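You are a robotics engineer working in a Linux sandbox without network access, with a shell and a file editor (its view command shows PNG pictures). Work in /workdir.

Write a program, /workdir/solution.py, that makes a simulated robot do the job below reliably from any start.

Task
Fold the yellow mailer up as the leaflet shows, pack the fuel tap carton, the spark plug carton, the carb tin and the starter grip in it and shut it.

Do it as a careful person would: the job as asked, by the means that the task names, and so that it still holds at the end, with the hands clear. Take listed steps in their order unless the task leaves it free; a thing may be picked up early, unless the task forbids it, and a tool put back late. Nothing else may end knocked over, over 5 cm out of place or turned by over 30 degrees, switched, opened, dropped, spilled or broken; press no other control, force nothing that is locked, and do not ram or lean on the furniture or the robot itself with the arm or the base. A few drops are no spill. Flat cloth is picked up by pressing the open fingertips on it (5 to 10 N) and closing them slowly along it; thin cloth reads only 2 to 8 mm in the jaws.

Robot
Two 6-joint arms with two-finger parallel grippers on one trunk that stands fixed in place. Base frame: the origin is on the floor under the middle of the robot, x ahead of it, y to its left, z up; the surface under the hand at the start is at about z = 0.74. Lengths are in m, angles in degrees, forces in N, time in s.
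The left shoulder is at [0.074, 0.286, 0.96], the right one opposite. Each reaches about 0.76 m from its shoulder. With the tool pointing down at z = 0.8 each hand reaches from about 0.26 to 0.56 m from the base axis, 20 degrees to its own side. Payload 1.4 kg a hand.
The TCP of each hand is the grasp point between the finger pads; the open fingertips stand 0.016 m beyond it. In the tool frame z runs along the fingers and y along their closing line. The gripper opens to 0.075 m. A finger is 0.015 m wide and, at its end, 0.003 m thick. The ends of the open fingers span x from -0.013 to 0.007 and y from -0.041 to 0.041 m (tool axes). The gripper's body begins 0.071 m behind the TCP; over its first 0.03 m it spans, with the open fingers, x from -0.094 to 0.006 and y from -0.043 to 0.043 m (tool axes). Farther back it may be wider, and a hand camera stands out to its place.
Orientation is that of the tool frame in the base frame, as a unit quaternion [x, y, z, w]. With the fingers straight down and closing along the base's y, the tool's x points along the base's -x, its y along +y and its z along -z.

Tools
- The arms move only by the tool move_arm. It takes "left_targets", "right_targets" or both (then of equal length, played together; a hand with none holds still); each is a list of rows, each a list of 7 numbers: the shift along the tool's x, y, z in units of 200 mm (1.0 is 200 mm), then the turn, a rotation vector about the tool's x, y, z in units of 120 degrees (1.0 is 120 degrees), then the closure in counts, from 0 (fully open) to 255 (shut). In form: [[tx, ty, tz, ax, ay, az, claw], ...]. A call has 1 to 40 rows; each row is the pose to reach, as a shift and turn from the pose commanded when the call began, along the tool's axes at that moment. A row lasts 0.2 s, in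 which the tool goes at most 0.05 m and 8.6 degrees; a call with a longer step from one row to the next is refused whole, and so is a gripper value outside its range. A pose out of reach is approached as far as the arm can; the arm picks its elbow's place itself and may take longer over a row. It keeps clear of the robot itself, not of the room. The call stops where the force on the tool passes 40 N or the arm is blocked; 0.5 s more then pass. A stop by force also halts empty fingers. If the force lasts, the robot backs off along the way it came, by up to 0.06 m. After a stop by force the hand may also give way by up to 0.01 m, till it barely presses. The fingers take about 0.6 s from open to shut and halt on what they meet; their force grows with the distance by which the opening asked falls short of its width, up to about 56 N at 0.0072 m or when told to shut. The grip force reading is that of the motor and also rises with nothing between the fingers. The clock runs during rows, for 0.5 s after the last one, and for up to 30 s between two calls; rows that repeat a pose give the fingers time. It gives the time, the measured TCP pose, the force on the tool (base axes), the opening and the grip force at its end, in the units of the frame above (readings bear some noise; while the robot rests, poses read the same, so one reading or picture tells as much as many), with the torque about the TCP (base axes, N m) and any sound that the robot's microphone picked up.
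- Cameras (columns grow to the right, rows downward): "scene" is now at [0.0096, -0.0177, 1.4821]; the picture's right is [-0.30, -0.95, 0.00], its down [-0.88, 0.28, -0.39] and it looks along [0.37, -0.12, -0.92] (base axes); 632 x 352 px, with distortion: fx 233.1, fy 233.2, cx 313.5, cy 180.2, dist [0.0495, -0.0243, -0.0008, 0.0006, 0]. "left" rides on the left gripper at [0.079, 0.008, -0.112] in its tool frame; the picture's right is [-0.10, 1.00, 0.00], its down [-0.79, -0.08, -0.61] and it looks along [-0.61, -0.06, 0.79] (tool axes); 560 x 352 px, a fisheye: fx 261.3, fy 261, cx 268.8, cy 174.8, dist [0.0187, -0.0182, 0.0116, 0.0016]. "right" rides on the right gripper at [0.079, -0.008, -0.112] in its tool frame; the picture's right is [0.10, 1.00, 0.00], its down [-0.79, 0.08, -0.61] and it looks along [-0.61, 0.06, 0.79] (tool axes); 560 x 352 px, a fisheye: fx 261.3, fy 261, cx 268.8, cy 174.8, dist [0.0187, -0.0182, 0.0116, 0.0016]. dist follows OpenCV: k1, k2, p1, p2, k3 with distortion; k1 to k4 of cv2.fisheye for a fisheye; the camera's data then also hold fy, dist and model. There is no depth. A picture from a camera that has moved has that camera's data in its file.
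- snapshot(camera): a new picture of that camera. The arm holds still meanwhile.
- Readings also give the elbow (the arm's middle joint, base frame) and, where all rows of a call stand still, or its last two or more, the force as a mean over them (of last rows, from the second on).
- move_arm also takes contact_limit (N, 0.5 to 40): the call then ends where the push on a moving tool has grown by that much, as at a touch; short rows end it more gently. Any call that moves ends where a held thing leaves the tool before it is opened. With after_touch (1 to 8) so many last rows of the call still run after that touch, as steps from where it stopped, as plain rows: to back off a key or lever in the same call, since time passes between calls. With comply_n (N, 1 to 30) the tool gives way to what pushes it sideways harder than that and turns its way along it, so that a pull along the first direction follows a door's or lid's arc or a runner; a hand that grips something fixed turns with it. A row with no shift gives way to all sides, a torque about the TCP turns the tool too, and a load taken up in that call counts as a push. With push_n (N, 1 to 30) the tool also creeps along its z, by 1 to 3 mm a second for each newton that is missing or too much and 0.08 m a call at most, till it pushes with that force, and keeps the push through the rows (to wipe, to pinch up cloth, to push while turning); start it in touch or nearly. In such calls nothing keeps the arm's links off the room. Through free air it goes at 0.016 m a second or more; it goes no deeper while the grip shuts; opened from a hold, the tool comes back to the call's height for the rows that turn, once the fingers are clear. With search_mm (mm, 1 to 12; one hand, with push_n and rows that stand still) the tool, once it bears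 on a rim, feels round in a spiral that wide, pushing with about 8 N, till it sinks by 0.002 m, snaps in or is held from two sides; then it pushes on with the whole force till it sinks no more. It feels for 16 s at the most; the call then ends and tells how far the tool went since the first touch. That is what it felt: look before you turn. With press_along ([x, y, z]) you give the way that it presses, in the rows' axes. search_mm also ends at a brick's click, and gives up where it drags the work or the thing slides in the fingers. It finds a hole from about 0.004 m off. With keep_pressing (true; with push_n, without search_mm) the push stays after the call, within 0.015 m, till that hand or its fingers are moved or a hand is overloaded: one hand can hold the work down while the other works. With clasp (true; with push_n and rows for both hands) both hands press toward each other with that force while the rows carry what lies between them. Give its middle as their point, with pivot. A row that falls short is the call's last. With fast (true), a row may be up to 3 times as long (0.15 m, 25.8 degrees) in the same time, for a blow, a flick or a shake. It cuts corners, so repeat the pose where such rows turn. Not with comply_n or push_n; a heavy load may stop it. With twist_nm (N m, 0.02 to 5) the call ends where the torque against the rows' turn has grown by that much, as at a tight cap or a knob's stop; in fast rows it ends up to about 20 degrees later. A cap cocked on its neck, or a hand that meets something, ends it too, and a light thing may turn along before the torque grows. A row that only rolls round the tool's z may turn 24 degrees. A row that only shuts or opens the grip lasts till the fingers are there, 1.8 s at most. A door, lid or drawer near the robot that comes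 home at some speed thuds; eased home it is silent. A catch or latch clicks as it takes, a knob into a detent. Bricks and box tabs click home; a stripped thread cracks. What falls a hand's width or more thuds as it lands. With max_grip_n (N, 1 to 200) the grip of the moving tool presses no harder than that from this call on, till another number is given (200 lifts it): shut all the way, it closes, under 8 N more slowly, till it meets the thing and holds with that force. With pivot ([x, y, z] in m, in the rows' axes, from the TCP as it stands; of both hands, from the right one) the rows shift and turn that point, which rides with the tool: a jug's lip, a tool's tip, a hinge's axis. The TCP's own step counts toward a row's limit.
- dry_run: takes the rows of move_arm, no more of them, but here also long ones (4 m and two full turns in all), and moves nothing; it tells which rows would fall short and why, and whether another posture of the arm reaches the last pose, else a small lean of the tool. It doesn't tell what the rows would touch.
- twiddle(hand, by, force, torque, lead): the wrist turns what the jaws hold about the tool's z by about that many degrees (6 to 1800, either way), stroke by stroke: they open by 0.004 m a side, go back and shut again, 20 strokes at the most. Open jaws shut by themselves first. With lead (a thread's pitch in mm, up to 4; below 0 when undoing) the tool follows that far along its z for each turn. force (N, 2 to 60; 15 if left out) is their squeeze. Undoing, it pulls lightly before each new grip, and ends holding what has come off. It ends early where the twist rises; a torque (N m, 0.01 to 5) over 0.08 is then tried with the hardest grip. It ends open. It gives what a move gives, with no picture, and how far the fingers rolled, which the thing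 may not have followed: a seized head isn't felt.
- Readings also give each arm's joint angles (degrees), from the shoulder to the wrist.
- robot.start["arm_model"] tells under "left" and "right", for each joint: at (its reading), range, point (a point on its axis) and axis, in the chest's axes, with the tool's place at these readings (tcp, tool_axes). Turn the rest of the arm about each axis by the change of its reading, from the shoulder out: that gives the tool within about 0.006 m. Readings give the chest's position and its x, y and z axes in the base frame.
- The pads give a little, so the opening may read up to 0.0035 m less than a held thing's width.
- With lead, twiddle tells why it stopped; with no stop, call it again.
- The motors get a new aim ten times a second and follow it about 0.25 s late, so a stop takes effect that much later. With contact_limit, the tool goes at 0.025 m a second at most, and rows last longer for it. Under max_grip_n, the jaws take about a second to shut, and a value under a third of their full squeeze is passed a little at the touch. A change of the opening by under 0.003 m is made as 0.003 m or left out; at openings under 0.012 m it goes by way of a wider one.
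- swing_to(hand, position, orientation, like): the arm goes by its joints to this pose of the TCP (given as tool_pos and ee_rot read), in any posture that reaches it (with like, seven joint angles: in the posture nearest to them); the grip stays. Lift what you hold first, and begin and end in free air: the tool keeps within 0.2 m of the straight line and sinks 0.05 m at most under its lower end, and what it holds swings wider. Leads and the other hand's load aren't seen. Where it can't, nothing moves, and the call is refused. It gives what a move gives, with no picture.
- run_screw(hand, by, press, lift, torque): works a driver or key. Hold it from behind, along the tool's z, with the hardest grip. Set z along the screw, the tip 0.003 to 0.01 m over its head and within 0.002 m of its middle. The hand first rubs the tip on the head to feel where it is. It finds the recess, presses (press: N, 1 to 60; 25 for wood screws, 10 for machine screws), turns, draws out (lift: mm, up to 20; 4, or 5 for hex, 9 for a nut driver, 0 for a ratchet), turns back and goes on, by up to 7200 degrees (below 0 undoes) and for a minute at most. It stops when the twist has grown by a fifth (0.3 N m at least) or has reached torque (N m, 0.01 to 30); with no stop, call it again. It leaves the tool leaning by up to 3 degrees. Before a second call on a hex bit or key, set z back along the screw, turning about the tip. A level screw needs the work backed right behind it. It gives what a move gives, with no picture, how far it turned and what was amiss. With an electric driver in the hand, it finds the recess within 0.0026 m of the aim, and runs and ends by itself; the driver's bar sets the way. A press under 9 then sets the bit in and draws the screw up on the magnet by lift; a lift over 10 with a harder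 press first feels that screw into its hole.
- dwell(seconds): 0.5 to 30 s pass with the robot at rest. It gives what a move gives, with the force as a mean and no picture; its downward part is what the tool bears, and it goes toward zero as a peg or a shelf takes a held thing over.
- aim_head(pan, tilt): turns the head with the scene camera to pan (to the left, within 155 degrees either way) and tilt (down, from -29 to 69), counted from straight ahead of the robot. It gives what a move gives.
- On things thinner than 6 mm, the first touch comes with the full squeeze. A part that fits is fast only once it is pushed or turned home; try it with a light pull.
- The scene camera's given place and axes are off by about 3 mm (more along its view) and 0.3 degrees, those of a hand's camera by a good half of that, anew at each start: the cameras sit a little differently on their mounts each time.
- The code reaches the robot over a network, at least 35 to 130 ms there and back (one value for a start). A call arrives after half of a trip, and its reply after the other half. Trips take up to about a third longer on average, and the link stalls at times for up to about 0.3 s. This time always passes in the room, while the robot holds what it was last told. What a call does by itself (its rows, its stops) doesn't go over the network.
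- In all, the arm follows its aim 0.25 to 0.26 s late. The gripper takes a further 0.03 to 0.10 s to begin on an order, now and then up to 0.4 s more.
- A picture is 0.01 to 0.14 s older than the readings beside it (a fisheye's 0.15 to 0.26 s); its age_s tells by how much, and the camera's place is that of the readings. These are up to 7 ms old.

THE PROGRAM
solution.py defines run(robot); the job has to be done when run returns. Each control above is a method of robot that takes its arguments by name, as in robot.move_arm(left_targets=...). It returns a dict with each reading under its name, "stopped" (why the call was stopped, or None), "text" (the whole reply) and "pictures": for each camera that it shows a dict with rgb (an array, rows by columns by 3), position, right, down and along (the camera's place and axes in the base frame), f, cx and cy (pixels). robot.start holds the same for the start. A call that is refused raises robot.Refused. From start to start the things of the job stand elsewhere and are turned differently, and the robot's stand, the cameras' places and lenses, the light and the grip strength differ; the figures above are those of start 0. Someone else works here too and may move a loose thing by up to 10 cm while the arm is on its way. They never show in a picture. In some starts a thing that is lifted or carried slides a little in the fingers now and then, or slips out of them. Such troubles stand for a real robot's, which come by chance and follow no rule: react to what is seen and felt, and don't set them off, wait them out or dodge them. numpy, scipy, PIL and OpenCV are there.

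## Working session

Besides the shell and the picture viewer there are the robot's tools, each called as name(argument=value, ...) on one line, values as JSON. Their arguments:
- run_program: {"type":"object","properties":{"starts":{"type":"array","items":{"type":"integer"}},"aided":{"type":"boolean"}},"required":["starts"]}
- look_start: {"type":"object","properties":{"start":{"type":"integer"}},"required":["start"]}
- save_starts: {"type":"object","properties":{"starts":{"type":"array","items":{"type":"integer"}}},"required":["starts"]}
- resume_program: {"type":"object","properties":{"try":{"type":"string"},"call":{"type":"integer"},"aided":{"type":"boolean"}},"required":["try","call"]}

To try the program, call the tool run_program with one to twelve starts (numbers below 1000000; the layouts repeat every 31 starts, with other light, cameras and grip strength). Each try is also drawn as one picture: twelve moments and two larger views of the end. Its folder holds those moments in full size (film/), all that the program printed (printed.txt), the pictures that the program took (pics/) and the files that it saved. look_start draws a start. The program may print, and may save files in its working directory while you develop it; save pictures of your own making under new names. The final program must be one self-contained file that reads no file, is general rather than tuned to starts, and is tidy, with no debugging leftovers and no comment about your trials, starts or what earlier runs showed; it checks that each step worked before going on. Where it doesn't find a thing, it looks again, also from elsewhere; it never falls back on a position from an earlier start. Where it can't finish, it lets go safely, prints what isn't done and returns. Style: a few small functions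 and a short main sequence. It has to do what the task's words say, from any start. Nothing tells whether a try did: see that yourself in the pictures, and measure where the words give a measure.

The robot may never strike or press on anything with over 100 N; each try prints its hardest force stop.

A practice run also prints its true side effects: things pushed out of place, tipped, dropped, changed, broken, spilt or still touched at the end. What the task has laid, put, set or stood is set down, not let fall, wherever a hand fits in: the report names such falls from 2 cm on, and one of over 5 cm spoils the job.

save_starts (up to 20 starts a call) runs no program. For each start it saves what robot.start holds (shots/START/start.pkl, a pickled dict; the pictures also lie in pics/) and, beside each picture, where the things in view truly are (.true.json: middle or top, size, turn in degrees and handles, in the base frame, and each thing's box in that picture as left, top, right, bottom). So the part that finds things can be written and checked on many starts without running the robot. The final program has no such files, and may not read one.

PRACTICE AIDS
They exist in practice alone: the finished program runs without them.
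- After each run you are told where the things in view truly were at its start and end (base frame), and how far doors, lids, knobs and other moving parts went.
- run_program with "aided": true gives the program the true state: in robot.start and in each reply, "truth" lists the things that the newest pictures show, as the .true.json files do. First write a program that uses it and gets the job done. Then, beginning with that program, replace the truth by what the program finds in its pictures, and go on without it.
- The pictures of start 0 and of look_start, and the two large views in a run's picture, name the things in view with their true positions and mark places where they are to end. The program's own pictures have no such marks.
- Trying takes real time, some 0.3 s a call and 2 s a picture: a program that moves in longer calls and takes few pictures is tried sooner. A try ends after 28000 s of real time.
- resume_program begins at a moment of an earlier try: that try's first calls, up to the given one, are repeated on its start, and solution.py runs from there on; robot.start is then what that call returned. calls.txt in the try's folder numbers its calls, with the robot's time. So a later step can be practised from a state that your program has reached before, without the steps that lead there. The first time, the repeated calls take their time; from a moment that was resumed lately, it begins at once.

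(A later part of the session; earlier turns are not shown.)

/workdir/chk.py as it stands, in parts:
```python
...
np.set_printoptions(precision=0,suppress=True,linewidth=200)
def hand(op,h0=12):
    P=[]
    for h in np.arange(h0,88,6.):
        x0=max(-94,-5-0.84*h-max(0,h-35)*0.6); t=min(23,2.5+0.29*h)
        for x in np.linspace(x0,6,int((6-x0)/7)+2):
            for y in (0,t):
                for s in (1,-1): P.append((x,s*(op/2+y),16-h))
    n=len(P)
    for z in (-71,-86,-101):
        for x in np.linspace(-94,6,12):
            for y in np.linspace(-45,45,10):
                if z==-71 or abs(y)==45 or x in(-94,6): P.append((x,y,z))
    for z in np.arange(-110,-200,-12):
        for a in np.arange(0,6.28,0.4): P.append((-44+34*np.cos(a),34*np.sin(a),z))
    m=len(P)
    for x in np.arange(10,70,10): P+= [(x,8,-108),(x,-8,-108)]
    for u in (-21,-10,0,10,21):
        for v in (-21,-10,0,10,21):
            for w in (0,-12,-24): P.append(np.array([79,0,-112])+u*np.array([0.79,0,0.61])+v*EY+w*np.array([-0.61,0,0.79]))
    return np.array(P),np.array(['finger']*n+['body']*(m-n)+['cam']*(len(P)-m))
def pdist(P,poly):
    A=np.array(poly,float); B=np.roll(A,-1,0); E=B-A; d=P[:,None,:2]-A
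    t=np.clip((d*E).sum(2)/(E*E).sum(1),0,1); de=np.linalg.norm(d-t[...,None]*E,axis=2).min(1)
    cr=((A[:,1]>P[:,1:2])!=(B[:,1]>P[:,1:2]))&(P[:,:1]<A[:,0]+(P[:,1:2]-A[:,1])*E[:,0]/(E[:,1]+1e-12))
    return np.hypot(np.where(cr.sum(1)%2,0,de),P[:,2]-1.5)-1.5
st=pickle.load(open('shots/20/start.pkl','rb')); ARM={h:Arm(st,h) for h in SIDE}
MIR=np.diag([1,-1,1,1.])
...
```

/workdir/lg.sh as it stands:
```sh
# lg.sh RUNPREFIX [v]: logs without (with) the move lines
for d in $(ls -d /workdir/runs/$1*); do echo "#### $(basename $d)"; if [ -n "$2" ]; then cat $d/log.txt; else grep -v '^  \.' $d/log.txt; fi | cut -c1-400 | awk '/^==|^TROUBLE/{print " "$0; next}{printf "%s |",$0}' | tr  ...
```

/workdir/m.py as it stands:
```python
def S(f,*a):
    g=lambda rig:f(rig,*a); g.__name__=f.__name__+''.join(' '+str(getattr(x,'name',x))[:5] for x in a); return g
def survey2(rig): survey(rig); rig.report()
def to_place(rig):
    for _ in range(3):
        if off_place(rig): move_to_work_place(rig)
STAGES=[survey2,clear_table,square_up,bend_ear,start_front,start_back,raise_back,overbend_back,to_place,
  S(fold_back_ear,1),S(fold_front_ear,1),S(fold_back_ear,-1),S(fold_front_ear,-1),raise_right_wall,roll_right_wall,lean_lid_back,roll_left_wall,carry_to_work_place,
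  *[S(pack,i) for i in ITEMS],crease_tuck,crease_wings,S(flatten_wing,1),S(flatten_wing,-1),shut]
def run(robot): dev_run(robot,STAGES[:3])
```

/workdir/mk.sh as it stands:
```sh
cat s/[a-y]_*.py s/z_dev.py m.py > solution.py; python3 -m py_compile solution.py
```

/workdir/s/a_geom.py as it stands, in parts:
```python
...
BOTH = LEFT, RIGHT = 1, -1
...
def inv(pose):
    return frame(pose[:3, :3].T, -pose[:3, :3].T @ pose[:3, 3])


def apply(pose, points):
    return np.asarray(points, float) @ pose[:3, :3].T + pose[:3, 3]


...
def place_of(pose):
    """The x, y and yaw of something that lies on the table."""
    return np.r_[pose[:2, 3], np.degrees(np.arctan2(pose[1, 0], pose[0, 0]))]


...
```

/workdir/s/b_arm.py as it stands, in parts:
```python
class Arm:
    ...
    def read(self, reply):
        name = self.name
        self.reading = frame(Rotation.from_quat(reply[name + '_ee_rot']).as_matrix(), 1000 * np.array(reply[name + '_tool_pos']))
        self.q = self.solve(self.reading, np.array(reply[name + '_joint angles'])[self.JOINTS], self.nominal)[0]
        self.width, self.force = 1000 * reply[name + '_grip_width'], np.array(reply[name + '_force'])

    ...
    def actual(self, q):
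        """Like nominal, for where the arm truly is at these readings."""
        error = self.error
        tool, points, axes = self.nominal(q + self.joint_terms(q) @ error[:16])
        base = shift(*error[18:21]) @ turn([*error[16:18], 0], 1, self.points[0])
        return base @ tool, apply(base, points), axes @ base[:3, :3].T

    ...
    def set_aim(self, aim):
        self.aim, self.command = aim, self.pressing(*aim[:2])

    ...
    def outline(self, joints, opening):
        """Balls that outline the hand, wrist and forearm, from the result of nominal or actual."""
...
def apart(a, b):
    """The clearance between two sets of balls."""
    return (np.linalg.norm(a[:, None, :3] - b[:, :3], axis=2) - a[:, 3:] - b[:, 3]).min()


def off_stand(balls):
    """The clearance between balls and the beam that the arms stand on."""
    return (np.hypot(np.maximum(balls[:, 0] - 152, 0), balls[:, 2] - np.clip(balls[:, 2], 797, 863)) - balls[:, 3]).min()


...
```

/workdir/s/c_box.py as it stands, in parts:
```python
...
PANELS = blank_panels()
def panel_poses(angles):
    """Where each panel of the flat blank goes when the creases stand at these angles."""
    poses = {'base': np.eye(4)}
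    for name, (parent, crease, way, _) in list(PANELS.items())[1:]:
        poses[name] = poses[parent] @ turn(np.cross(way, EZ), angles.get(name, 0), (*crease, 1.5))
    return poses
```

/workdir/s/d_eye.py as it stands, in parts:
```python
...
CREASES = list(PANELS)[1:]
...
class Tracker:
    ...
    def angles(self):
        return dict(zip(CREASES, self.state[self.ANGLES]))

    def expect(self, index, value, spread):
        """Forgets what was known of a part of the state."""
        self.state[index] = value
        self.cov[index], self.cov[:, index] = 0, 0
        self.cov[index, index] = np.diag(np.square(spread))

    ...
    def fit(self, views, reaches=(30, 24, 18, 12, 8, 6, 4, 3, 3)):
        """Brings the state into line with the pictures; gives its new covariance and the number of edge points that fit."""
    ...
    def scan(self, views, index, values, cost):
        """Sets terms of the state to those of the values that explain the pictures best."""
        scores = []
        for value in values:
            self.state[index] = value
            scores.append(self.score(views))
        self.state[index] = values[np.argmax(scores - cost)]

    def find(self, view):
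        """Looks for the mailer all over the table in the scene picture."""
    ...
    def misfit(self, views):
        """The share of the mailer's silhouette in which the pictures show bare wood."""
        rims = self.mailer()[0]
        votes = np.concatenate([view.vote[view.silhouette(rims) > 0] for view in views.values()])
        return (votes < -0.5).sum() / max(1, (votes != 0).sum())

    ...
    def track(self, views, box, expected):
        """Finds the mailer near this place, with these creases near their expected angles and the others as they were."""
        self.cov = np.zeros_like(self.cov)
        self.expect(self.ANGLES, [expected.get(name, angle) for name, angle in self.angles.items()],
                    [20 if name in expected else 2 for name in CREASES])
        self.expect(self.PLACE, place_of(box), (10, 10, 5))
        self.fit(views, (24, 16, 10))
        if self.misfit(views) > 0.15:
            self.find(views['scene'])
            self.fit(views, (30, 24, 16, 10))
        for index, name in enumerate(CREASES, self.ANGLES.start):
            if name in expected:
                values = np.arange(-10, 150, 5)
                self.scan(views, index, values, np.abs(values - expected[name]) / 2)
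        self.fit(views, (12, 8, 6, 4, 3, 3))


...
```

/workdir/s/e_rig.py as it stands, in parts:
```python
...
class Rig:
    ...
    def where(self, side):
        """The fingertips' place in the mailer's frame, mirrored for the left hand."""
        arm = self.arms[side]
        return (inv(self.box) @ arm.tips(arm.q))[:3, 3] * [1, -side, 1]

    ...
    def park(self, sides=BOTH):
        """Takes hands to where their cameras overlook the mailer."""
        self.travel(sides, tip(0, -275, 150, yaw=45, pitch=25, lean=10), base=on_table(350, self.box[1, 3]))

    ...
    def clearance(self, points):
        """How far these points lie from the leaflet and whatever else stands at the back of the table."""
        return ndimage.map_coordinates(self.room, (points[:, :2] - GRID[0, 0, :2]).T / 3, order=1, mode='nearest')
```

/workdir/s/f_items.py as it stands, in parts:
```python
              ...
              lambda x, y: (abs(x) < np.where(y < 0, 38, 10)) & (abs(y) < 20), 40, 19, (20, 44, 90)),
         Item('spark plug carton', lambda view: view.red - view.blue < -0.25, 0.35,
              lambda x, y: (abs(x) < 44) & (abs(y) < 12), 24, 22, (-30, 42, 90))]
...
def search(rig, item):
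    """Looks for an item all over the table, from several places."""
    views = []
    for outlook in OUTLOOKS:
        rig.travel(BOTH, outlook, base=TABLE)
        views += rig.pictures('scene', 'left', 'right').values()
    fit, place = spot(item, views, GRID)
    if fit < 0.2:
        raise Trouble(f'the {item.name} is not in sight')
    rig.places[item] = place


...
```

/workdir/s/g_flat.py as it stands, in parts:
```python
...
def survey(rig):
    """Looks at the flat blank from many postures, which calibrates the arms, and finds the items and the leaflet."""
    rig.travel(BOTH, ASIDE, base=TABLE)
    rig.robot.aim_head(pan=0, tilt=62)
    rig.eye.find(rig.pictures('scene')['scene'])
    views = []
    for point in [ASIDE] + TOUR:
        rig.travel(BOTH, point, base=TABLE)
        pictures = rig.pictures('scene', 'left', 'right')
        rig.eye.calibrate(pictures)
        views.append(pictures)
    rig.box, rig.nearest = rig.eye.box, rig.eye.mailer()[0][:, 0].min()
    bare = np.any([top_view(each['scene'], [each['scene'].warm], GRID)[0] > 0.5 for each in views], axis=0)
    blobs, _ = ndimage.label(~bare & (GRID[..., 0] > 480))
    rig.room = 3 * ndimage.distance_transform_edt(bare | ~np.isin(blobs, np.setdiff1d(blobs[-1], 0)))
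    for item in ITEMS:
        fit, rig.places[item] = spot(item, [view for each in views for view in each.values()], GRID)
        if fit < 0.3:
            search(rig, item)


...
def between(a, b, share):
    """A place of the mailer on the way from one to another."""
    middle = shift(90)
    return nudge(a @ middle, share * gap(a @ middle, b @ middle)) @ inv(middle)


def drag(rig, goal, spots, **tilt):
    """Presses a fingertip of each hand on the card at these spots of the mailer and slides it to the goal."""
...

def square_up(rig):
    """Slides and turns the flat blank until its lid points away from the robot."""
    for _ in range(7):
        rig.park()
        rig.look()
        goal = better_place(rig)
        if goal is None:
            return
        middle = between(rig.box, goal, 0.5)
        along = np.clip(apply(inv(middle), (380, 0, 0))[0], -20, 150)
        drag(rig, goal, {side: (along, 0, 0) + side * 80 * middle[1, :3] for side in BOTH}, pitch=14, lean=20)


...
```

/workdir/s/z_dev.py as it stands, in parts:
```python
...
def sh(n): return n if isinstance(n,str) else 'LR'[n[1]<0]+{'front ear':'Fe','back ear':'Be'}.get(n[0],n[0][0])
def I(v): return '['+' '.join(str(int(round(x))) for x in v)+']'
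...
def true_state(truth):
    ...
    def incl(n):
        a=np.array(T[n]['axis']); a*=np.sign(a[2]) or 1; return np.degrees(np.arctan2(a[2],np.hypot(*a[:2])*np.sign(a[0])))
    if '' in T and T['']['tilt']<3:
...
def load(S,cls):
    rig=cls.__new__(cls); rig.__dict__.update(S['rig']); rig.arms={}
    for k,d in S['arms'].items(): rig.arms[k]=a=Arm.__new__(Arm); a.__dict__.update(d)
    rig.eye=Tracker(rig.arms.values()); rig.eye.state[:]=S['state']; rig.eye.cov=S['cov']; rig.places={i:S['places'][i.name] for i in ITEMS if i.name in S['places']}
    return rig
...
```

run_program(starts=[20,1,14,17], aided=true)

```text
start 20: the program ran to its end; ended at 148 s after 116 calls; force stops 0; side effects: none; picture: runs/061_start20/film.png
truly, at the start (base frame, m): yellow mailer middle [0.411, -0.061, 0.741], turned -89.0 degrees; fuel tap carton middle [0.423, -0.414, 0.751], turned -45.0 degrees; yellow mailer inside top [0.415, -0.061, 0.743], turned -89.0 degrees; spark plug carton middle [0.306, 0.289, 0.751], turned 96.0 degrees; carb tin middle [0.548, -0.286, 0.749], turned -132.0 degrees; starter grip middle [0.581, 0.199, 0.749], turned 118.0 degrees; yellow mailer left front ear middle [0.312, 0.072, 0.741], turned to -0.0 degrees (shut 90.0, open 0.0); yellow mailer front wall middle [0.313, -0.063, 0.741], turned to 0.0 degrees (shut 90.0, open 0.0); yellow mailer left outer wall middle [0.409, 0.079, 0.741], turned to 0.0 degrees (shut 90.0, open 0.0); yellow mailer left wall top middle [0.408, 0.114, 0.741], turned to 0.0 degrees (shut 90.0, open 0.0); yellow mailer left inner wall middle [0.408, 0.148, 0.741], turned to 0.0 degrees (shut 90.0, open 0.0); yellow mailer right front ear middle [0.316, -0.198, 0.741], turned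 to -0.0 degrees (shut 90.0, open 0.0); yellow mailer right outer wall middle [0.413, -0.201, 0.741], turned to 0.0 degrees (shut 90.0, open 0.0); yellow mailer right wall top middle [0.414, -0.236, 0.741], turned to 0.0 degrees (shut 90.0, open 0.0); yellow mailer left back ear middle [0.506, 0.075, 0.741], turned to 0.0 degrees (shut 90.0, open 0.0); yellow mailer right inner wall middle [0.414, -0.27, 0.741], turned to 0.0 degrees (shut 90.0, open 0.0)
truly, at the end (base frame, m): yellow mailer middle [0.377, -0.015, 0.741], turned -89.0 degrees; fuel tap carton middle [0.423, -0.414, 0.751], turned -45.0 degrees; yellow mailer inside top [0.381, -0.015, 0.743], turned -89.0 degrees; spark plug carton middle [0.33, 0.45, 0.751], turned 180.0 degrees; carb tin middle [0.331, -0.455, 0.749], turned -132.0 degrees; starter grip middle [0.445, 0.45, 0.749], turned -179.0 degrees; yellow mailer right inner wall middle [0.38, -0.224, 0.742], turned to -0.0 degrees (shut 90.0, open 0.0); yellow mailer left inner wall middle [0.374, 0.194, 0.742], turned to 0.0 degrees (shut 90.0, open 0.0); yellow mailer right wall top middle [0.38, -0.19, 0.742], turned to -0.0 degrees (shut 90.0, open 0.0); yellow mailer left wall top middle [0.374, 0.16, 0.742], turned to 0.0 degrees (shut 90.0, open 0.0); yellow mailer right outer wall middle [0.379, -0.155, 0.742], turned to 0.0 degrees (shut 90.0, open 0.0); yellow mailer right front ear middle [0.282, -0.151, 0.742], turned to 0.0 degrees (shut 90.0, open 0.0); yellow mailer left outer wall middle [0.375, 0.125, 0.742], turned to 0.1 degrees (shut 90.0, open 0.0); yellow mailer left front ear middle [0.278, 0.118, 0.742], turned to 0.0 degrees (shut 90.0, open 0.0); yellow mailer right back ear middle [0.476, -0.148, 0.742], turned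 to 0.1 degrees (shut 90.0, open 0.0); yellow mailer left back ear middle [0.472, 0.121, 0.742], turned to 0.2 degrees (shut 90.0, open 0.0)
truly, parts that move: yellow mailer left front ear turns from 90 (shut) to 0 (open) degrees: -0 at the start, -0 to -0 on the way, 0 at the end; yellow mailer front wall turns from 90 (shut) to 0 (open) degrees: 0 at the start, 0 to 0.1 on the way, 0.1 at the end; yellow mailer left outer wall turns from 90 (shut) to 0 (open) degrees: 0 at the start, 0 to 0.1 on the way, 0.1 at the end; yellow mailer left wall top turns from 90 (shut) to 0 (open) degrees: 0 at the start, 0 to 0 on the way, 0 at the end; yellow mailer left inner wall turns from 90 (shut) to 0 (open) degrees: 0 at the start, 0 to 0 on the way, 0 at the end; yellow mailer right front ear turns from 90 (shut) to 0 (open) degrees: -0 at the start, -0 to -0 on the way, 0 at the end; yellow mailer right outer wall turns from 90 (shut) to 0 (open) degrees: 0 at the start, 0 to 0 on the way, 0 at the end; yellow mailer right wall top turns from 90 (shut) to 0 (open) degrees: 0 at the start, 0 to 0 on the way, -0 at the end

start 1: the program ran to its end; ended at 176 s after 125 calls; force stops 0; side effects: none; picture: runs/061_start1/film.png
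truly, at the start (base frame, m): yellow mailer middle [0.438, -0.121, 0.741], turned -61.0 degrees; fuel tap carton middle [0.428, -0.42, 0.751], turned 70.0 degrees; yellow mailer inside top [0.441, -0.119, 0.743], turned -61.0 degrees; spark plug carton middle [0.565, 0.249, 0.751], turned 67.0 degrees; carb tin middle [0.675, -0.349, 0.749], turned 90.0 degrees; starter grip middle [0.436, 0.194, 0.749], turned -48.0 degrees; yellow mailer left inner wall middle [0.338, 0.063, 0.741], turned to 0.0 degrees (shut 90.0, open 0.0); yellow mailer left wall top middle [0.354, 0.033, 0.741], turned to 0.0 degrees (shut 90.0, open 0.0); yellow mailer left front ear middle [0.288, -0.049, 0.741], turned to -0.0 degrees (shut 90.0, open 0.0); yellow mailer left outer wall middle [0.371, 0.002, 0.741], turned to 0.0 degrees (shut 90.0, open 0.0); yellow mailer front wall middle [0.352, -0.168, 0.741], turned to 0.0 degrees (shut 90.0, open 0.0); yellow mailer right front ear middle [0.417, -0.286, 0.741], turned to -0.0 degrees (shut 90.0, open 0.0); yellow mailer left back ear middle [0.458, 0.044, 0.741], turned to 0.0 degrees (shut 90.0, open 0.0); yellow mailer right outer wall middle [0.505, -0.244, 0.741], turned to 0.0 degrees (shut 90.0, open 0.0); yellow mailer right wall top middle [0.521, -0.275, 0.741], turned to 0.0 degrees (shut 90.0, open 0.0); yellow mailer right inner wall middle [0.538, -0.305, 0.741], turned to 0.0 degrees (shut 90.0, open 0.0)
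truly, at the end (base frame, m): yellow mailer middle [0.359, -0.012, 0.742], turned -79.0 degrees; fuel tap carton middle [0.428, -0.42, 0.751], turned 70.0 degrees; yellow mailer inside top [0.363, -0.011, 0.743], turned -79.0 degrees; spark plug carton middle [0.331, 0.45, 0.751], turned 0.0 degrees; carb tin middle [0.328, -0.455, 0.749], turned 90.0 degrees; starter grip middle [0.453, 0.45, 0.749], turned 0.0 degrees; yellow mailer right inner wall middle [0.398, -0.218, 0.742], turned to 0.0 degrees (shut 90.0, open 0.0); yellow mailer left inner wall middle [0.321, 0.194, 0.742], turned to 0.0 degrees (shut 90.0, open 0.0); yellow mailer right wall top middle [0.392, -0.184, 0.742], turned to 0.0 degrees (shut 90.0, open 0.0); yellow mailer left wall top middle [0.327, 0.16, 0.742], turned to 0.0 degrees (shut 90.0, open 0.0); yellow mailer right front ear middle [0.289, -0.162, 0.742], turned to 0.0 degrees (shut 90.0, open 0.0); yellow mailer right outer wall middle [0.385, -0.15, 0.742], turned to 0.0 degrees (shut 90.0, open 0.0); yellow mailer left outer wall middle [0.334, 0.126, 0.742], turned to 0.1 degrees (shut 90.0, open 0.0); yellow mailer left back ear middle [0.43, 0.138, 0.742], turned to 0.0 degrees (shut 90.0, open 0.0); yellow mailer right back ear middle [0.479, -0.127, 0.742], turned to 0.0 degrees (shut 90.0, open 0.0); yellow mailer left front ear middle [0.24, 0.103, 0.742], turned to 0.0 degrees (shut 90.0, open 0.0)
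truly, parts that move: yellow mailer left inner wall turns from 90 (shut) to 0 (open) degrees: 0 at the start, 0 to 0 on the way, 0 at the end; yellow mailer left wall top turns from 90 (shut) to 0 (open) degrees: 0 at the start, 0 to 0 on the way, 0 at the end; yellow mailer left front ear turns from 90 (shut) to 0 (open) degrees: -0 at the start, -0 to -0 on the way, 0 at the end; yellow mailer left outer wall turns from 90 (shut) to 0 (open) degrees: 0 at the start, 0 to 0.1 on the way, 0.1 at the end; yellow mailer front wall turns from 90 (shut) to 0 (open) degrees: 0 at the start, 0 to 0.2 on the way, 0.2 at the end; yellow mailer right front ear turns from 90 (shut) to 0 (open) degrees: -0 at the start, -0 to -0 on the way, 0 at the end; yellow mailer left back ear turns from 90 (shut) to 0 (open) degrees: 0 at the start, 0 to 0 on the way, 0 at the end; yellow mailer right outer wall turns from 90 (shut) to 0 (open) degrees: 0 at the start, 0 to 0 on the way, 0 at the end

start 14: the program ran to its end; ended at 257 s after 165 calls; force stops 0; side effects: none; picture: runs/061_start14/film.png
truly, at the start (base frame, m): yellow mailer middle [0.463, -0.017, 0.741], turned -2.0 degrees; fuel tap carton middle [0.383, -0.252, 0.751], turned -1.0 degrees; yellow mailer inside top [0.463, -0.013, 0.743], turned -2.0 degrees; spark plug carton middle [0.207, 0.263, 0.751], turned 37.0 degrees; carb tin middle [0.475, -0.263, 0.749], turned 67.0 degrees; starter grip middle [0.427, 0.416, 0.749], turned 110.0 degrees; yellow mailer left front ear middle [0.325, -0.109, 0.741], turned to -0.0 degrees (shut 90.0, open 0.0); yellow mailer left outer wall middle [0.323, -0.012, 0.741], turned to 0.0 degrees (shut 90.0, open 0.0); yellow mailer left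 wall top middle [0.288, -0.011, 0.741], turned to 0.0 degrees (shut 90.0, open 0.0); yellow mailer left inner wall middle [0.254, -0.01, 0.741], turned to 0.0 degrees (shut 90.0, open 0.0); yellow mailer front wall middle [0.46, -0.115, 0.741], turned to 0.0 degrees (shut 90.0, open 0.0); yellow mailer left lid wing middle [0.349, 0.183, 0.741], turned to 0.0 degrees (shut 90.0, open 0.0); yellow mailer left back ear middle [0.332, 0.084, 0.741], turned to 0.0 degrees (shut 90.0, open 0.0); yellow mailer lid middle [0.469, 0.177, 0.741], turned to 0.0 degrees (shut 90.0, open 0.0); yellow mailer back wall middle [0.466, 0.081, 0.741], turned to -0.0 degrees (shut 90.0, open 0.0); yellow mailer tuck flap middle [0.472, 0.27, 0.741], turned to -0.0 degrees (shut 90.0, open 0.0)
truly, at the end (base frame, m): yellow mailer middle [0.357, -0.055, 0.741], turned -46.0 degrees; fuel tap carton middle [0.439, -0.458, 0.751], turned 1.0 degrees; yellow mailer inside top [0.36, -0.053, 0.743], turned -46.0 degrees; spark plug carton middle [0.341, 0.45, 0.751], turned -1.0 degrees; carb tin middle [0.325, -0.457, 0.749], turned 66.0 degrees; starter grip middle [0.427, 0.416, 0.749], turned 110.0 degrees; yellow mailer front wall middle [0.287, -0.124, 0.742], turned to 0.2 degrees (shut 90.0, open 0.0); yellow mailer back wall middle [0.427, 0.013, 0.741], turned to -0.0 degrees (shut 90.0, open 0.0); yellow mailer left back ear middle [0.332, 0.109, 0.742], turned to 0.1 degrees (shut 90.0, open 0.0); yellow mailer left lid wing middle [0.413, 0.168, 0.742], turned to 0.7 degrees (shut 90.0, open 0.0); yellow mailer lid middle [0.496, 0.08, 0.742], turned to 0.0 degrees (shut 90.0, open 0.0); yellow mailer right outer wall middle [0.455, -0.156, 0.742], turned to 0.0 degrees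 (shut 90.0, open 0.0); yellow mailer right front ear middle [0.382, -0.22, 0.742], turned to 0.2 degrees (shut 90.0, open 0.0); yellow mailer left outer wall middle [0.259, 0.045, 0.742], turned to 0.0 degrees (shut 90.0, open 0.0); yellow mailer left wall top middle [0.235, 0.07, 0.742], turned to -0.0 degrees (shut 90.0, open 0.0); yellow mailer right wall top middle [0.479, -0.181, 0.742], turned to 0.0 degrees (shut 90.0, open 0.0)
truly, parts that move: yellow mailer left front ear turns from 90 (shut) to 0 (open) degrees: -0 at the start, -0 to 0.1 on the way, 0 at the end; yellow mailer left outer wall turns from 90 (shut) to 0 (open) degrees: 0 at the start, 0 to 0.1 on the way, 0 at the end; yellow mailer left wall top turns from 90 (shut) to 0 (open) degrees: 0 at the start, 0 to 0 on the way, -0 at the end; yellow mailer left inner wall turns from 90 (shut) to 0 (open) degrees: 0 at the start, 0 to 0 on the way, -0 at the end; yellow mailer front wall turns from 90 (shut) to 0 (open) degrees: 0 at the start, 0 to 0.2 on the way, 0.2 at the end; yellow mailer left lid wing turns from 90 (shut) to 0 (open) degrees: 0 at the start, 0 to 0.7 on the way, 0.7 at the end; yellow mailer left back ear turns from 90 (shut) to 0 (open) degrees: 0 at the start, 0 to 0.1 on the way, 0.1 at the end; yellow mailer lid turns from 90 (shut) to 0 (open) degrees: 0 at the start, 0 to 0 on the way, 0 at the end

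start 17: the program ran to its end; ended at 65 s after 75 calls; force stops 0; side effects: none; picture: runs/061_start17/film.png
truly, at the start (base frame, m): yellow mailer middle [0.398, -0.045, 0.741], turned -33.0 degrees; fuel tap carton middle [0.286, -0.479, 0.751], turned 13.0 degrees; yellow mailer inside top [0.4, -0.042, 0.743], turned -33.0 degrees; spark plug carton middle [0.24, 0.228, 0.751], turned -35.0 degrees; carb tin middle [0.336, -0.315, 0.749], turned 36.0 degrees; starter grip middle [0.243, 0.322, 0.749], turned 179.0 degrees; yellow mailer left back ear middle [0.337, 0.109, 0.741], turned to 0.0 degrees (shut 90.0, open 0.0); yellow mailer left outer wall middle [0.281, 0.031, 0.741], turned to 0.0 degrees (shut 90.0, open 0.0); yellow mailer left wall top middle [0.251, 0.05, 0.741], turned to 0.0 degrees (shut 90.0, open 0.0); yellow mailer left inner wall middle [0.222, 0.068, 0.741], turned to 0.0 degrees (shut 90.0, open 0.0); yellow mailer left lid wing middle [0.403, 0.185, 0.741], turned to 0.0 degrees (shut 90.0, open 0.0); yellow mailer back wall middle [0.452, 0.037, 0.741], turned to -0.0 degrees (shut 90.0, open 0.0); yellow mailer lid middle [0.504, 0.118, 0.741], turned to 0.0 degrees (shut 90.0, open 0.0); yellow mailer left front ear middle [0.233, -0.053, 0.741], turned to -0.0 degrees (shut 90.0, open 0.0); yellow mailer front wall middle [0.345, -0.127, 0.741], turned to 0.0 degrees (shut 90.0, open 0.0); yellow mailer tuck flap middle [0.554, 0.196, 0.741], turned to -0.0 degrees (shut 90.0, open 0.0)
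truly, at the end (base frame, m): yellow mailer middle [0.398, -0.045, 0.741], turned -33.0 degrees; fuel tap carton middle [0.286, -0.479, 0.751], turned 13.0 degrees; yellow mailer inside top [0.4, -0.042, 0.743], turned -33.0 degrees; spark plug carton middle [0.24, 0.228, 0.751], turned -35.0 degrees; carb tin middle [0.336, -0.315, 0.749], turned 36.0 degrees; starter grip middle [0.243, 0.322, 0.749], turned 179.0 degrees; yellow mailer left lid wing middle [0.403, 0.185, 0.741], turned to 0.0 degrees (shut 90.0, open 0.0); yellow mailer right front ear middle [0.459, -0.2, 0.741], turned to -0.0 degrees (shut 90.0, open 0.0); yellow mailer front wall middle [0.345, -0.127, 0.741], turned to 0.0 degrees (shut 90.0, open 0.0); yellow mailer left back ear middle [0.337, 0.109, 0.741], turned to 0.0 degrees (shut 90.0, open 0.0); yellow mailer left inner wall middle [0.222, 0.068, 0.741], turned to 0.0 degrees (shut 90.0, open 0.0); yellow mailer tuck flap middle [0.554, 0.196, 0.741], turned to -0.0 degrees (shut 90.0, open 0.0); yellow mailer left front ear middle [0.233, -0.053, 0.741], turned to -0.0 degrees (shut 90.0, open 0.0); yellow mailer left wall top middle [0.251, 0.05, 0.741], turned to 0.0 degrees (shut 90.0, open 0.0); yellow mailer lid middle [0.504, 0.118, 0.741], turned to 0.0 degrees (shut 90.0, open 0.0); yellow mailer right outer wall middle [0.516, -0.121, 0.741], turned to 0.0 degrees (shut 90.0, open 0.0)
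truly, parts that move: yellow mailer left back ear turns from 90 (shut) to 0 (open) degrees: 0 at the start, 0 to 0 on the way, 0 at the end; yellow mailer left outer wall turns from 90 (shut) to 0 (open) degrees: 0 at the start, 0 to 0 on the way, 0 at the end; yellow mailer left wall top turns from 90 (shut) to 0 (open) degrees: 0 at the start, 0 to 0 on the way, 0 at the end; yellow mailer left inner wall turns from 90 (shut) to 0 (open) degrees: 0 at the start, 0 to 0 on the way, 0 at the end; yellow mailer left lid wing turns from 90 (shut) to 0 (open) degrees: 0 at the start, 0 to 0 on the way, 0 at the end; yellow mailer back wall turns from 90 (shut) to 0 (open) degrees: -0 at the start, -0 to -0 on the way, -0 at the end; yellow mailer lid turns from 90 (shut) to 0 (open) degrees: 0 at the start, 0 to 0 on the way, 0 at the end; yellow mailer left front ear turns from 90 (shut) to 0 (open) degrees: -0 at the start, -0 to -0 on the way, -0 at the end
```

```bash
cd /workdir && sh lg.sh 061
```

```text
#### 061_start1
 spot 54 fuel 0.68 [426 -421 72] err[-2 2 2] | spot 54 carb 0.60 [672 -346 0] err[3 3 -90] | spot 54 start 0.69 [435 197 132] err[-3 1 0] | spot 54 spark 0.52 [566 250 66] err[1 0 -1] |gauge [-2. 1.1 -0.6] | look0 c54 [436 -120 28] err[0 0 0] mis0.02 | == 0 survey2 done c55 t48
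 grasp (-1, (0, 42, 0)) | spot 58 carb 0.81 [682 -350 0] err[0 -12 -89] | grasp (-1, (0, 42, 0)) | spot 73 spark 0.83 [567 256 66] err[7 2 0] | spot 88 start 0.86 [435 196 132] err[-2 -1 1] | == 1 clear_table done c101 t126
 look1 c106 [437 -120 29] err[1 0 0] mis0.05 | look2 c115 [367 -27 15] err[-1 -2 1] mis0.04 | look3 c124 [358 -12 10] err[-1 -2 0] mis0.04 | == 2 square_up done c125 t176

#### 061_start14
 spot 54 fuel 0.74 [387 -247 6] err[4 5 7] | spot 54 carb 0.67 [477 -256 0] err[7 1 -67] | spot 54 start 0.67 [426 422 -72] err[6 -1 -2] | spot 54 spark 0.62 [212 269 36] err[7 2 -1] |gauge [1.6 4.4 0.4] | look0 c54 [465 -13 88] err[0 0 0] mis0.01 | == 0 survey2 done c55 t44
 grasp (1, (0, -15, 0)) | spot 58 spark 0.49 [204 266 39] err[-2 2 2] | grasp (1, (0, -15, 0)) | spot 73 carb 0.88 [482 -259 0] err[1 -4 -67] | spot 88 fuel 0.84 [389 -246 177] err[3 2 -2] | == 1 clear_table done c101 t110
 look1 c106 [465 -13 88] err[-1 0 0] mis0.03 | look2 c115 [402 13 76] err[1 0 0] mis0.02 | look3 c124 [347 -64 47] err[-16 7 -10] mis0.11 Rw=-3 | look4 c133 [364 -50 55] err[1 1 0] mis0.02 Ro=1/0 | look5 c142 [363 -53 52] err[1 1 0] mis0.02 | look6 c151 [362 -54 50] err[1 0 0] mis0.02 | look7 c160 [362 -54 48] err[0 0 0] mis0.02 | == 2 square_up done c165 t257

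#### 061_start17
 spot 54 fuel 0.68 [285 -478 12] err[-1 1 -1] | spot 54 carb 0.74 [336 -313 0] err[1 2 -36] | spot 54 start 0.71 [242 323 0] err[2 -1 1] | spot 54 spark 0.20 [240 224 -30] err[2 -3 5] | spot 74 spark 0.10 [240 224 -30] err[2 -3 5] | TROUBLE the spark plug carton is not in sight

#### 061_start20
 spot 54 fuel 0.59 [422 -414 138] err[-1 -1 3] | spot 54 carb 0.40 [546 -282 0] err[-2 -4 -48] | spot 54 start 0.59 [579 200 -66] err[2 1 -4] | spot 54 spark 0.68 [304 288 96] err[0 2 0] |gauge [-0.9 1.1 -0.1] | look0 c54 [410 -60 1] err[0 0 0] mis0.01 back=0/180 | == 0 survey2 done c55 t47
 spot 58 spark 0.82 [304 286 96] err[-4 2 0] | spot 73 carb 0.88 [552 -286 0] err[-3 4 -48] | spot 88 start 0.60 [588 198 -63] err[-5 -6 -1] | == 1 clear_table done c101 t121
 look1 c106 [410 -60 1] err[0 0 0] mis0.03 back=-0/0 | look2 c115 [376 -14 1] err[0 0 0] mis0.03 back=-0/180 | == 2 square_up done c116 t148
```

```bash
cd /workdir && python3 - <<'E'
p='/workdir/s/g_flat.py'; t=open(p).read()
t=t.replace('''        middle = between(rig.box, goal, 0.5)
        along = np.clip(apply(inv(middle), (380, 0, 0))[0], -20, 150)
        drag(rig, goal, {side: (along, 0, 0) + side * 80 * middle[1, :3] for side in BOTH}, pitch=14, lean=20)
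''','''        x, y, _ = apply(between(rig.box, goal, 0.5), FLAPS).T
        drag(rig, goal, {side: FLAPS[np.argmax(side * y - abs(x - 370))] for side in BOTH}, pitch=10, lean=10)
''')
t=t.replace('''def square_up(rig):''','''FLAPS = np.array([(x, side * y, 0) for x, y in ((-98, 40), (-98, 132), (0, 200), (98, 132), (205, 122), (286, 40)) for side in BOTH])


def square_up(rig):''')
t=t.replace("if fit < 0.3:\n            search","if fit < 0.1:\n            search")
open(p,'w').write(t)
p='/workdir/s/f_items.py'; t=open(p).read()
t=t.replace("view.red - view.blue < -0.25, 0.35","view.red - view.blue < -0.1, 0.35").replace("if fit < 0.2:","if fit < 0.08:")
open(p,'w').write(t)
p='/workdir/s/d_eye.py'; t=open(p).read()
t=t.replace('''        if self.misfit(views) > 0.15:
            self.find(views['scene'])
            self.fit(views, (30, 24, 16, 10))
        for index, name in enumerate(CREASES, self.ANGLES.start):
            if name in expected:
                values = np.arange(-10, 150, 5)
                self.scan(views, index, values, np.abs(values - expected[name]) / 2)
        self.fit(views, (12, 8, 6, 4, 3, 3))
''','''        self.settle(views, expected)
        if self.misfit(views) > 0.08:
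            near, score = self.state.copy(), self.score(views)
            self.state[self.ANGLES] = angles
            self.find(views['scene'])
            self.settle(views, expected)
            if self.score(views) < 1.05 * score:
                self.state[:] = near

    def settle(self, views, expected):
        self.fit(views, (24, 16, 10))
        for index, name in enumerate(CREASES, self.ANGLES.start):
            if name in expected:
                values = np.arange(-10, 150, 5)
                self.scan(views, index, values, np.abs(values - expected[name]) / 2)
        self.fit(views, (12, 8, 6, 4, 3, 3))
''').replace('''        self.expect(self.ANGLES, [expected.get(name, angle) for name, angle in self.angles.items()],
                    [20 if name in expected else 2 for name in CREASES])
        self.expect(self.PLACE, place_of(box), (10, 10, 5))
        self.fit(views, (24, 16, 10))
''','''        angles = [expected.get(name, angle) for name, angle in self.angles.items()]
        self.expect(self.ANGLES, angles, [20 if name in expected else 2 for name in CREASES])
        self.expect(self.PLACE, place_of(box), (10, 10, 5))
''')
open(p,'w').write(t)
p='/workdir/s/z_dev.py'; t=open(p).read()
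t=t.replace("a*=np.sign(a[2]) or 1; return np.degrees(np.arctan2(a[2],np.hypot(*a[:2])*np.sign(a[0])))","a*=np.sign(a[2]) or 1; r=np.degrees(np.arctan2(a[2],np.hypot(*a[:2])*np.sign(a[0]))); return 0 if r>178 else r")
open(p,'w').write(t)
E
cat > dry.py <<'E'
"dry.py RUN STATE_STAGE FROM TO [v] [code=..]: plays the stages without the robot and prints clearances"
import sys,pickle,glob,os
os.makedirs('/tmp/dry',exist_ok=True)
src=''.join(open(f).read() for f in sorted(glob.glob('s/*.py'))+['m.py'])
chk=open('chk.py').read(); chk=chk[chk.index('def hand'):chk.index('st=pickle')]
SS=[(d.split('/')[1],[s for s in pickle.load(open(d,'rb')) if s['stage']==int(sys.argv[2])]) for d in sorted(glob.glob(f'runs/{sys.argv[1]}*/st.pkl'))]
os.chdir('/tmp/dry'); exec(src+chk)
V='v' in sys.argv
class Fake:
    n=0
    def __getattr__(s,k): return lambda **kw:{}
class Dry(Rig):
    robot=Fake()
    def wait(s,*a): pass
    def look(s,e=()): s.angles.update(dict(e))
    def peek(s,*a): pass
    def play(s,rows,**kw):
        worst={}; near=np.array([999.,999,999,999])
        for i,row in enumerate(rows):
            if i%2 and i<len(rows)-1: continue
            O=[a.outline(a.actual(row.get(k,a.aim)[0]),row.get(k,a.aim)[2]) for k,a in s.arms.items()]; B=np.vstack(O)
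            near=np.minimum(near,(apart(*O),off_stand(B),(s.clearance(B)-B[:,3]).min(),min(np.abs(row[k][0][:,None]-s.arms[k].range).min() for k in row)))
            for side,(q,f,op) in row.items() if V else ():
                P,kind=hand(op,6); P=apply(inv(s.box)@s.arms[side].actual(q)[0],P)
                B=s.arms[side].outline(s.arms[side].actual(q),op)[32:]; C=apply(inv(s.box),B[:,:3])
                for n,pose in panel_poses(s.angles).items():
                    d=pdist(apply(inv(pose),P),PANELS[n][3]); d2=(pdist(apply(inv(pose),C),PANELS[n][3])-B[:,3]).min()
                    v=(d.min(),kind[d.argmin()][0]) if d.min()<d2 else (d2,'w')
                    key='LR'[side<0]+':'+sh(n)
                    if v[0]<worst.get(key,(99,))[0]: worst[key]=(*v,i)
        for side,aim in rows[-1].items(): s.arms[side].set_aim(aim); s.arms[side].q=aim[0]; s.arms[side].width=max(aim[2],20)
        s.near=np.minimum(s.near,near)
        w=[f'{k}={v[0]:.0f}{v[1]}@{v[2]}' for k,v in sorted(worst.items(),key=lambda t:t[1][0]) if v[0]<(5 if v[1]=='f' else 12)]
        if V and (w or near.min()<8): print(' ',*['LR'[k<0]+I(s.where(k)) for k in rows[-1]],len(rows),f'near{I(near)}' if near.min()<8 else '',*w)
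def sight(rig,side,item,height=0): return rig.places[item]
for name,S in SS:
    if not S: continue
    rig=load(S[0],Dry); print('####',name,I(place_of(rig.box)))
    for a in sys.argv[5:]:
        if '=' in a: exec(a)
    for i,f in list(enumerate(STAGES))[int(sys.argv[3]):int(sys.argv[4])]:
        rig.near=np.full(4,999.)
        if V: print('==',i,f.__name__)
        try: f(rig)
        except Trouble as e: print(' ',i,f.__name__,'TROUBLE',e); rig.holder=None; rig.park()
        if (rig.near<(15,15,15,4)).any(): print(' ',i,f.__name__,'arms,stand,leaflet,limit',I(rig.near))
E
sh mk.sh; python3 dry.py 061_start20 3 3 27 v
```

```text
#### 061_start20 [376 -14 1]
== 3 bend_ear
  R[50 45 2] 27  R:base=0f@14
  L[92 -135 46] 37  L:LBe=3f@16
  R[50 45 82] 11  R:base=0f@0
== 4 start_front
  R[-82 20 2] 29  R:front=3f@14
  L[112 -98 26] 19  L:LBe=-1f@14
  L[-6 -96 192] 28  L:LBe=2f@0
  L[112 -96 25] R[-77 20 13] 29  L:LBe=-1f@28 R:front=3f@0
  L[112 -179 63] 14  L:LBe=-1f@0
== 5 start_back
  R[50 45 2] 27  R:base=0f@14
  L[91 -79 69] 43  L:LBe=-1f@18 L:back=1f@24
  L[114 -184 73] 27  L:LBe=3f@16
  R[50 45 82] 11  R:base=0f@0
== 6 raise_back
  R[-18 25 2] 29  R:base=0f@14
  6 raise_back TROUBLE the left hand cannot reach [545. 174. 774.]
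== 7 overbend_back
  R[20 -183 2] 30  R:Ri=3f@14
  7 overbend_back TROUBLE the left hand cannot reach [561. 184. 775.]
== 8 to_place
  L[0 -190 3] R[0 -190 3] 18  L:Li=4f@12 R:Ri=5f@12
  L[42 -203 3] R[36 -177 3] 11  L:Li=4f@0 R:Ri=4f@10
  L[42 -203 60] R[36 -177 60] 16  R:Ri=4f@0 L:Li=5f@0
== 9 fold_back_ear 1
  R[-109 -70 18] 10  R:front=5f@9
  R[-80 -70 33] 10  R:front=-1f@2
  L[86 -65 40] 39  L:LBe=-1f@16 L:front=-0c@36 L:LFe=3c@24
  L[81 -135 50] 17  L:front=-1c@0 L:LFe=3c@2
== 10 fold_front_ear 1
  L[-59 -63 32] 34  L:LFe=0f@14 L:front=3f@33
== 11 fold_back_ear -1
  L[-67 -70 35] 9  L:front=-1f@8
  L[-63 -70 35] R[-63 -70 35] 10  L:front=-1f@2 R:front=-1f@2
  R[89 -65 39] 39  R:RBe=-1f@10 R:RFe=-1c@24 R:front=-0c@34
  R[84 -135 49] 17  R:front=-0c@2 R:RFe=0c@12
== 12 fold_front_ear -1
  R[-59 -63 32] 34  R:RFe=0f@14 R:front=3f@33
== 13 raise_right_wall
  L[-63 -70 63] 10  L:front=-1f@0
  R[-35 -228 3] 21  R:Ri=-0f@20
  R[-8 -214 45] L[-63 -70 35] 16  L:front=-1f@10 R:Ri=3f@0
  R[-8 -95 114] 20  R:Ri=-1f@0
== 14 roll_right_wall
  R[-8 -93 113] 25  R:Ri=-1f@14
  R[-8 -99 23] 13  R:RFe=4f@12
  R[-8 -107 18] 6  R:RFe=0f@4
  R[-8 -105 36] 6  R:Ro=-0f@2
  R[-8 -105 36] 3  R:RFe=-1f@2
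  R[-8 -105 26] 16  R:RFe=-1f@14
  R[-8 -105 100] 17  R:RFe=-1f@0
  L[-63 -70 35] 6  L:front=-1f@0
  14 roll_right_wall arms,stand,leaflet,limit [49 94 12 28]
== 15 lean_lid_back
  R[-8 -105 28] 13  R:RFe=-1f@10 R:Rt=-1f@10 R:Ri=-1f@10 R:Ro=-0f@10 R:RBe=4f@10
  L[115 -40 135] 11  L:lid=-1f@10 L:tuck=-1f@4 L:Lw=3b@10
  L[49 -40 148] 8  L:tuck=-1f@0 L:lid=-1f@4 L:Lw=9b@0
  R[-8 -105 100] 14  R:RFe=-1f@0 R:Rt=-1f@0 R:Ri=-1f@0 R:Ro=-0f@0 R:RBe=4f@0
  L[-65 -275 150] R[-65 -275 150] 13  L:tuck=3f@0
== 16 roll_left_wall
  R[-8 -105 28] 13  R:RFe=-1f@10 R:Rt=-1f@10 R:Ri=-1f@10 R:Ro=-0f@10 R:RBe=4f@10
  R[-8 -108 28] 6  R:Ri=-1f@2 R:Ro=-1f@2 R:RFe=-1f@5 R:Rt=-1f@2 R:RBe=4f@0
  L[-35 -228 3] 21  L:Li=-1f@20
  L[-8 -214 45] R[-8 -105 28] 15  R:Ro=-1f@4 R:Ri=-1f@8 R:RFe=-1f@14 R:Rt=-1f@14 L:Li=2f@0 R:RBe=4f@14
  L[-8 -95 114] 20  L:Li=-1f@0
  L[-8 -99 23] 13  L:LFe=4f@12 L:LBe=5f@12
  L[-8 -107 18] 6  L:LFe=0f@4 L:LBe=4f@4
  L[-8 -105 36] 3  L:LFe=-1f@2
  L[-8 -105 26] 16  L:LFe=-1f@14 L:LBe=3f@15
  L[-8 -105 100] 17  L:LFe=-1f@0 L:LBe=4f@0
  R[-8 -105 100] 15  R:RFe=-1f@0 R:Rt=-1f@0 R:Ri=-1f@0 R:Ro=-0f@0 R:RBe=4f@0
== 17 carry_to_work_place
  L[-8 -105 31] R[-8 -105 31] 12  L:LFe=-1f@10 R:RFe=-1f@10 R:Rt=-1f@10 L:Lt=-1f@10 R:Ri=-1f@11 L:Li=-1f@11 L:Lo=-0f@10 R:Ro=-0f@10 L:LBe=4f@10 R:RBe=4f@10
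  L[-8 -105 28] R[-8 -105 28] 3  L:LFe=-1f@0 R:RFe=-1f@0 L:Lt=-1f@2 R:Rt=-1f@2 L:Li=-1f@2 R:Ri=-1f@2 L:Lo=-0f@0 R:Ro=-0f@0 R:RBe=4f@2 L:LBe=4f@2
  L[-8 -105 100] R[-8 -105 100] 12  R:RFe=-1f@0 L:LFe=-1f@0 L:Lt=-1f@0 R:Rt=-1f@0 L:Li=-1f@0 R:Ri=-1f@0 R:Ro=-0f@0 L:Lo=-0f@0 R:RBe=4f@0 L:LBe=4f@0
== 18 pack fuel 
  R[20 -46 86] 22  R:Rw=-1f@16 R:tuck=-1b@18 R:lid=-1b@18
  R[20 -46 20] 6  R:tuck=-3w@5 R:lid=2w@5
  R[20 -46 8] 3  R:tuck=-4w@2 R:lid=-4w@2
  R[20 -46 8] 1  R:tuck=-4w@0 R:lid=-4w@0
  R[20 -46 103] 8  R:tuck=-3w@0 R:lid=2w@0
== 19 pack carb 
== 20 pack start
  L[20 -42 86] 16  L:lid=-1f@12 L:tuck=-1b@12 L:Lw=-1f@10
  L[20 -42 20] 6  L:tuck=-3w@5 L:lid=5w@5
  L[20 -42 8] 4  L:tuck=-4w@3 L:lid=-3w@3
  L[20 -42 8] 1  L:tuck=-4w@0 L:lid=-3w@0
  L[20 -42 103] 8  L:tuck=-3w@0 L:lid=5w@0
== 21 pack spark
  L[-30 -40 8] 1  L:front=-1f@0
  L[-30 -40 103] 8  L:front=3f@0
== 22 crease_tuck
  L[96 -66 223] R[96 -66 223] 9  R:tuck=-1f@8 L:tuck=-1f@8
  L[74 -66 195] R[74 -66 195] 22  R:tuck=-1f@6 L:tuck=-1f@6
  L[66 -115 221] R[66 -115 221] 16  L:tuck=1f@8 R:tuck=1f@8
== 23 crease_wings
  L[73 -122 140] R[73 -122 140] 11  L:Lw=4f@10 R:Rw=4f@10
== 24 flatten_wing 1
  R[-25 -105 36] 17  R:RFe=-1f@12 R:Ri=-1f@12 R:Rt=-1f@12 R:Ro=-0f@12
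  L[83 -67 136] 25  L:Lw=-1f@12 L:lid=-0f@24
  L[64 -151 140] 12  L:Lw=-1f@0 L:lid=4f@0
  R[-65 -105 106] 17  R:RFe=-1f@0 R:Ri=-1f@0 R:Rt=-1f@0 R:Ro=-0f@0
== 25 flatten_wing -1
  L[-25 -105 36] 17  L:LFe=-1f@12 L:Li=-1f@12 L:Lt=-1f@12 L:Lo=-0f@12
  R[83 -67 136] 25  R:Rw=-1f@12 R:lid=-0f@24
  R[64 -151 140] 12  R:Rw=-1f@0 R:lid=4f@0
  L[-65 -105 106] 17  L:LFe=-1f@0 L:Li=-1f@0 L:Lt=-1f@0 L:Lo=-0f@0
== 26 shut
  R[102 38 235] 3  R:tuck=-1f@2
  R[-26 38 140] 35  R:tuck=-1f@18
  L[74 -40 1] 33  L:lid=-1b@26 L:Lw=-1b@26 L:back=0f@26 L:base=1f@26 L:LBe=5b@26 L:Lt=8b@26 L:Li=10b@26
  R[-22 38 136] 5  R:tuck=1f@0
  R[-48 38 80] 5  R:front=3f@2
  L[84 -170 70] 25  L:lid=-1b@0 L:Lw=-1b@0 L:back=0f@0 L:base=1f@0 L:LBe=5b@0 L:Lt=8b@0 L:Li=10b@0
```

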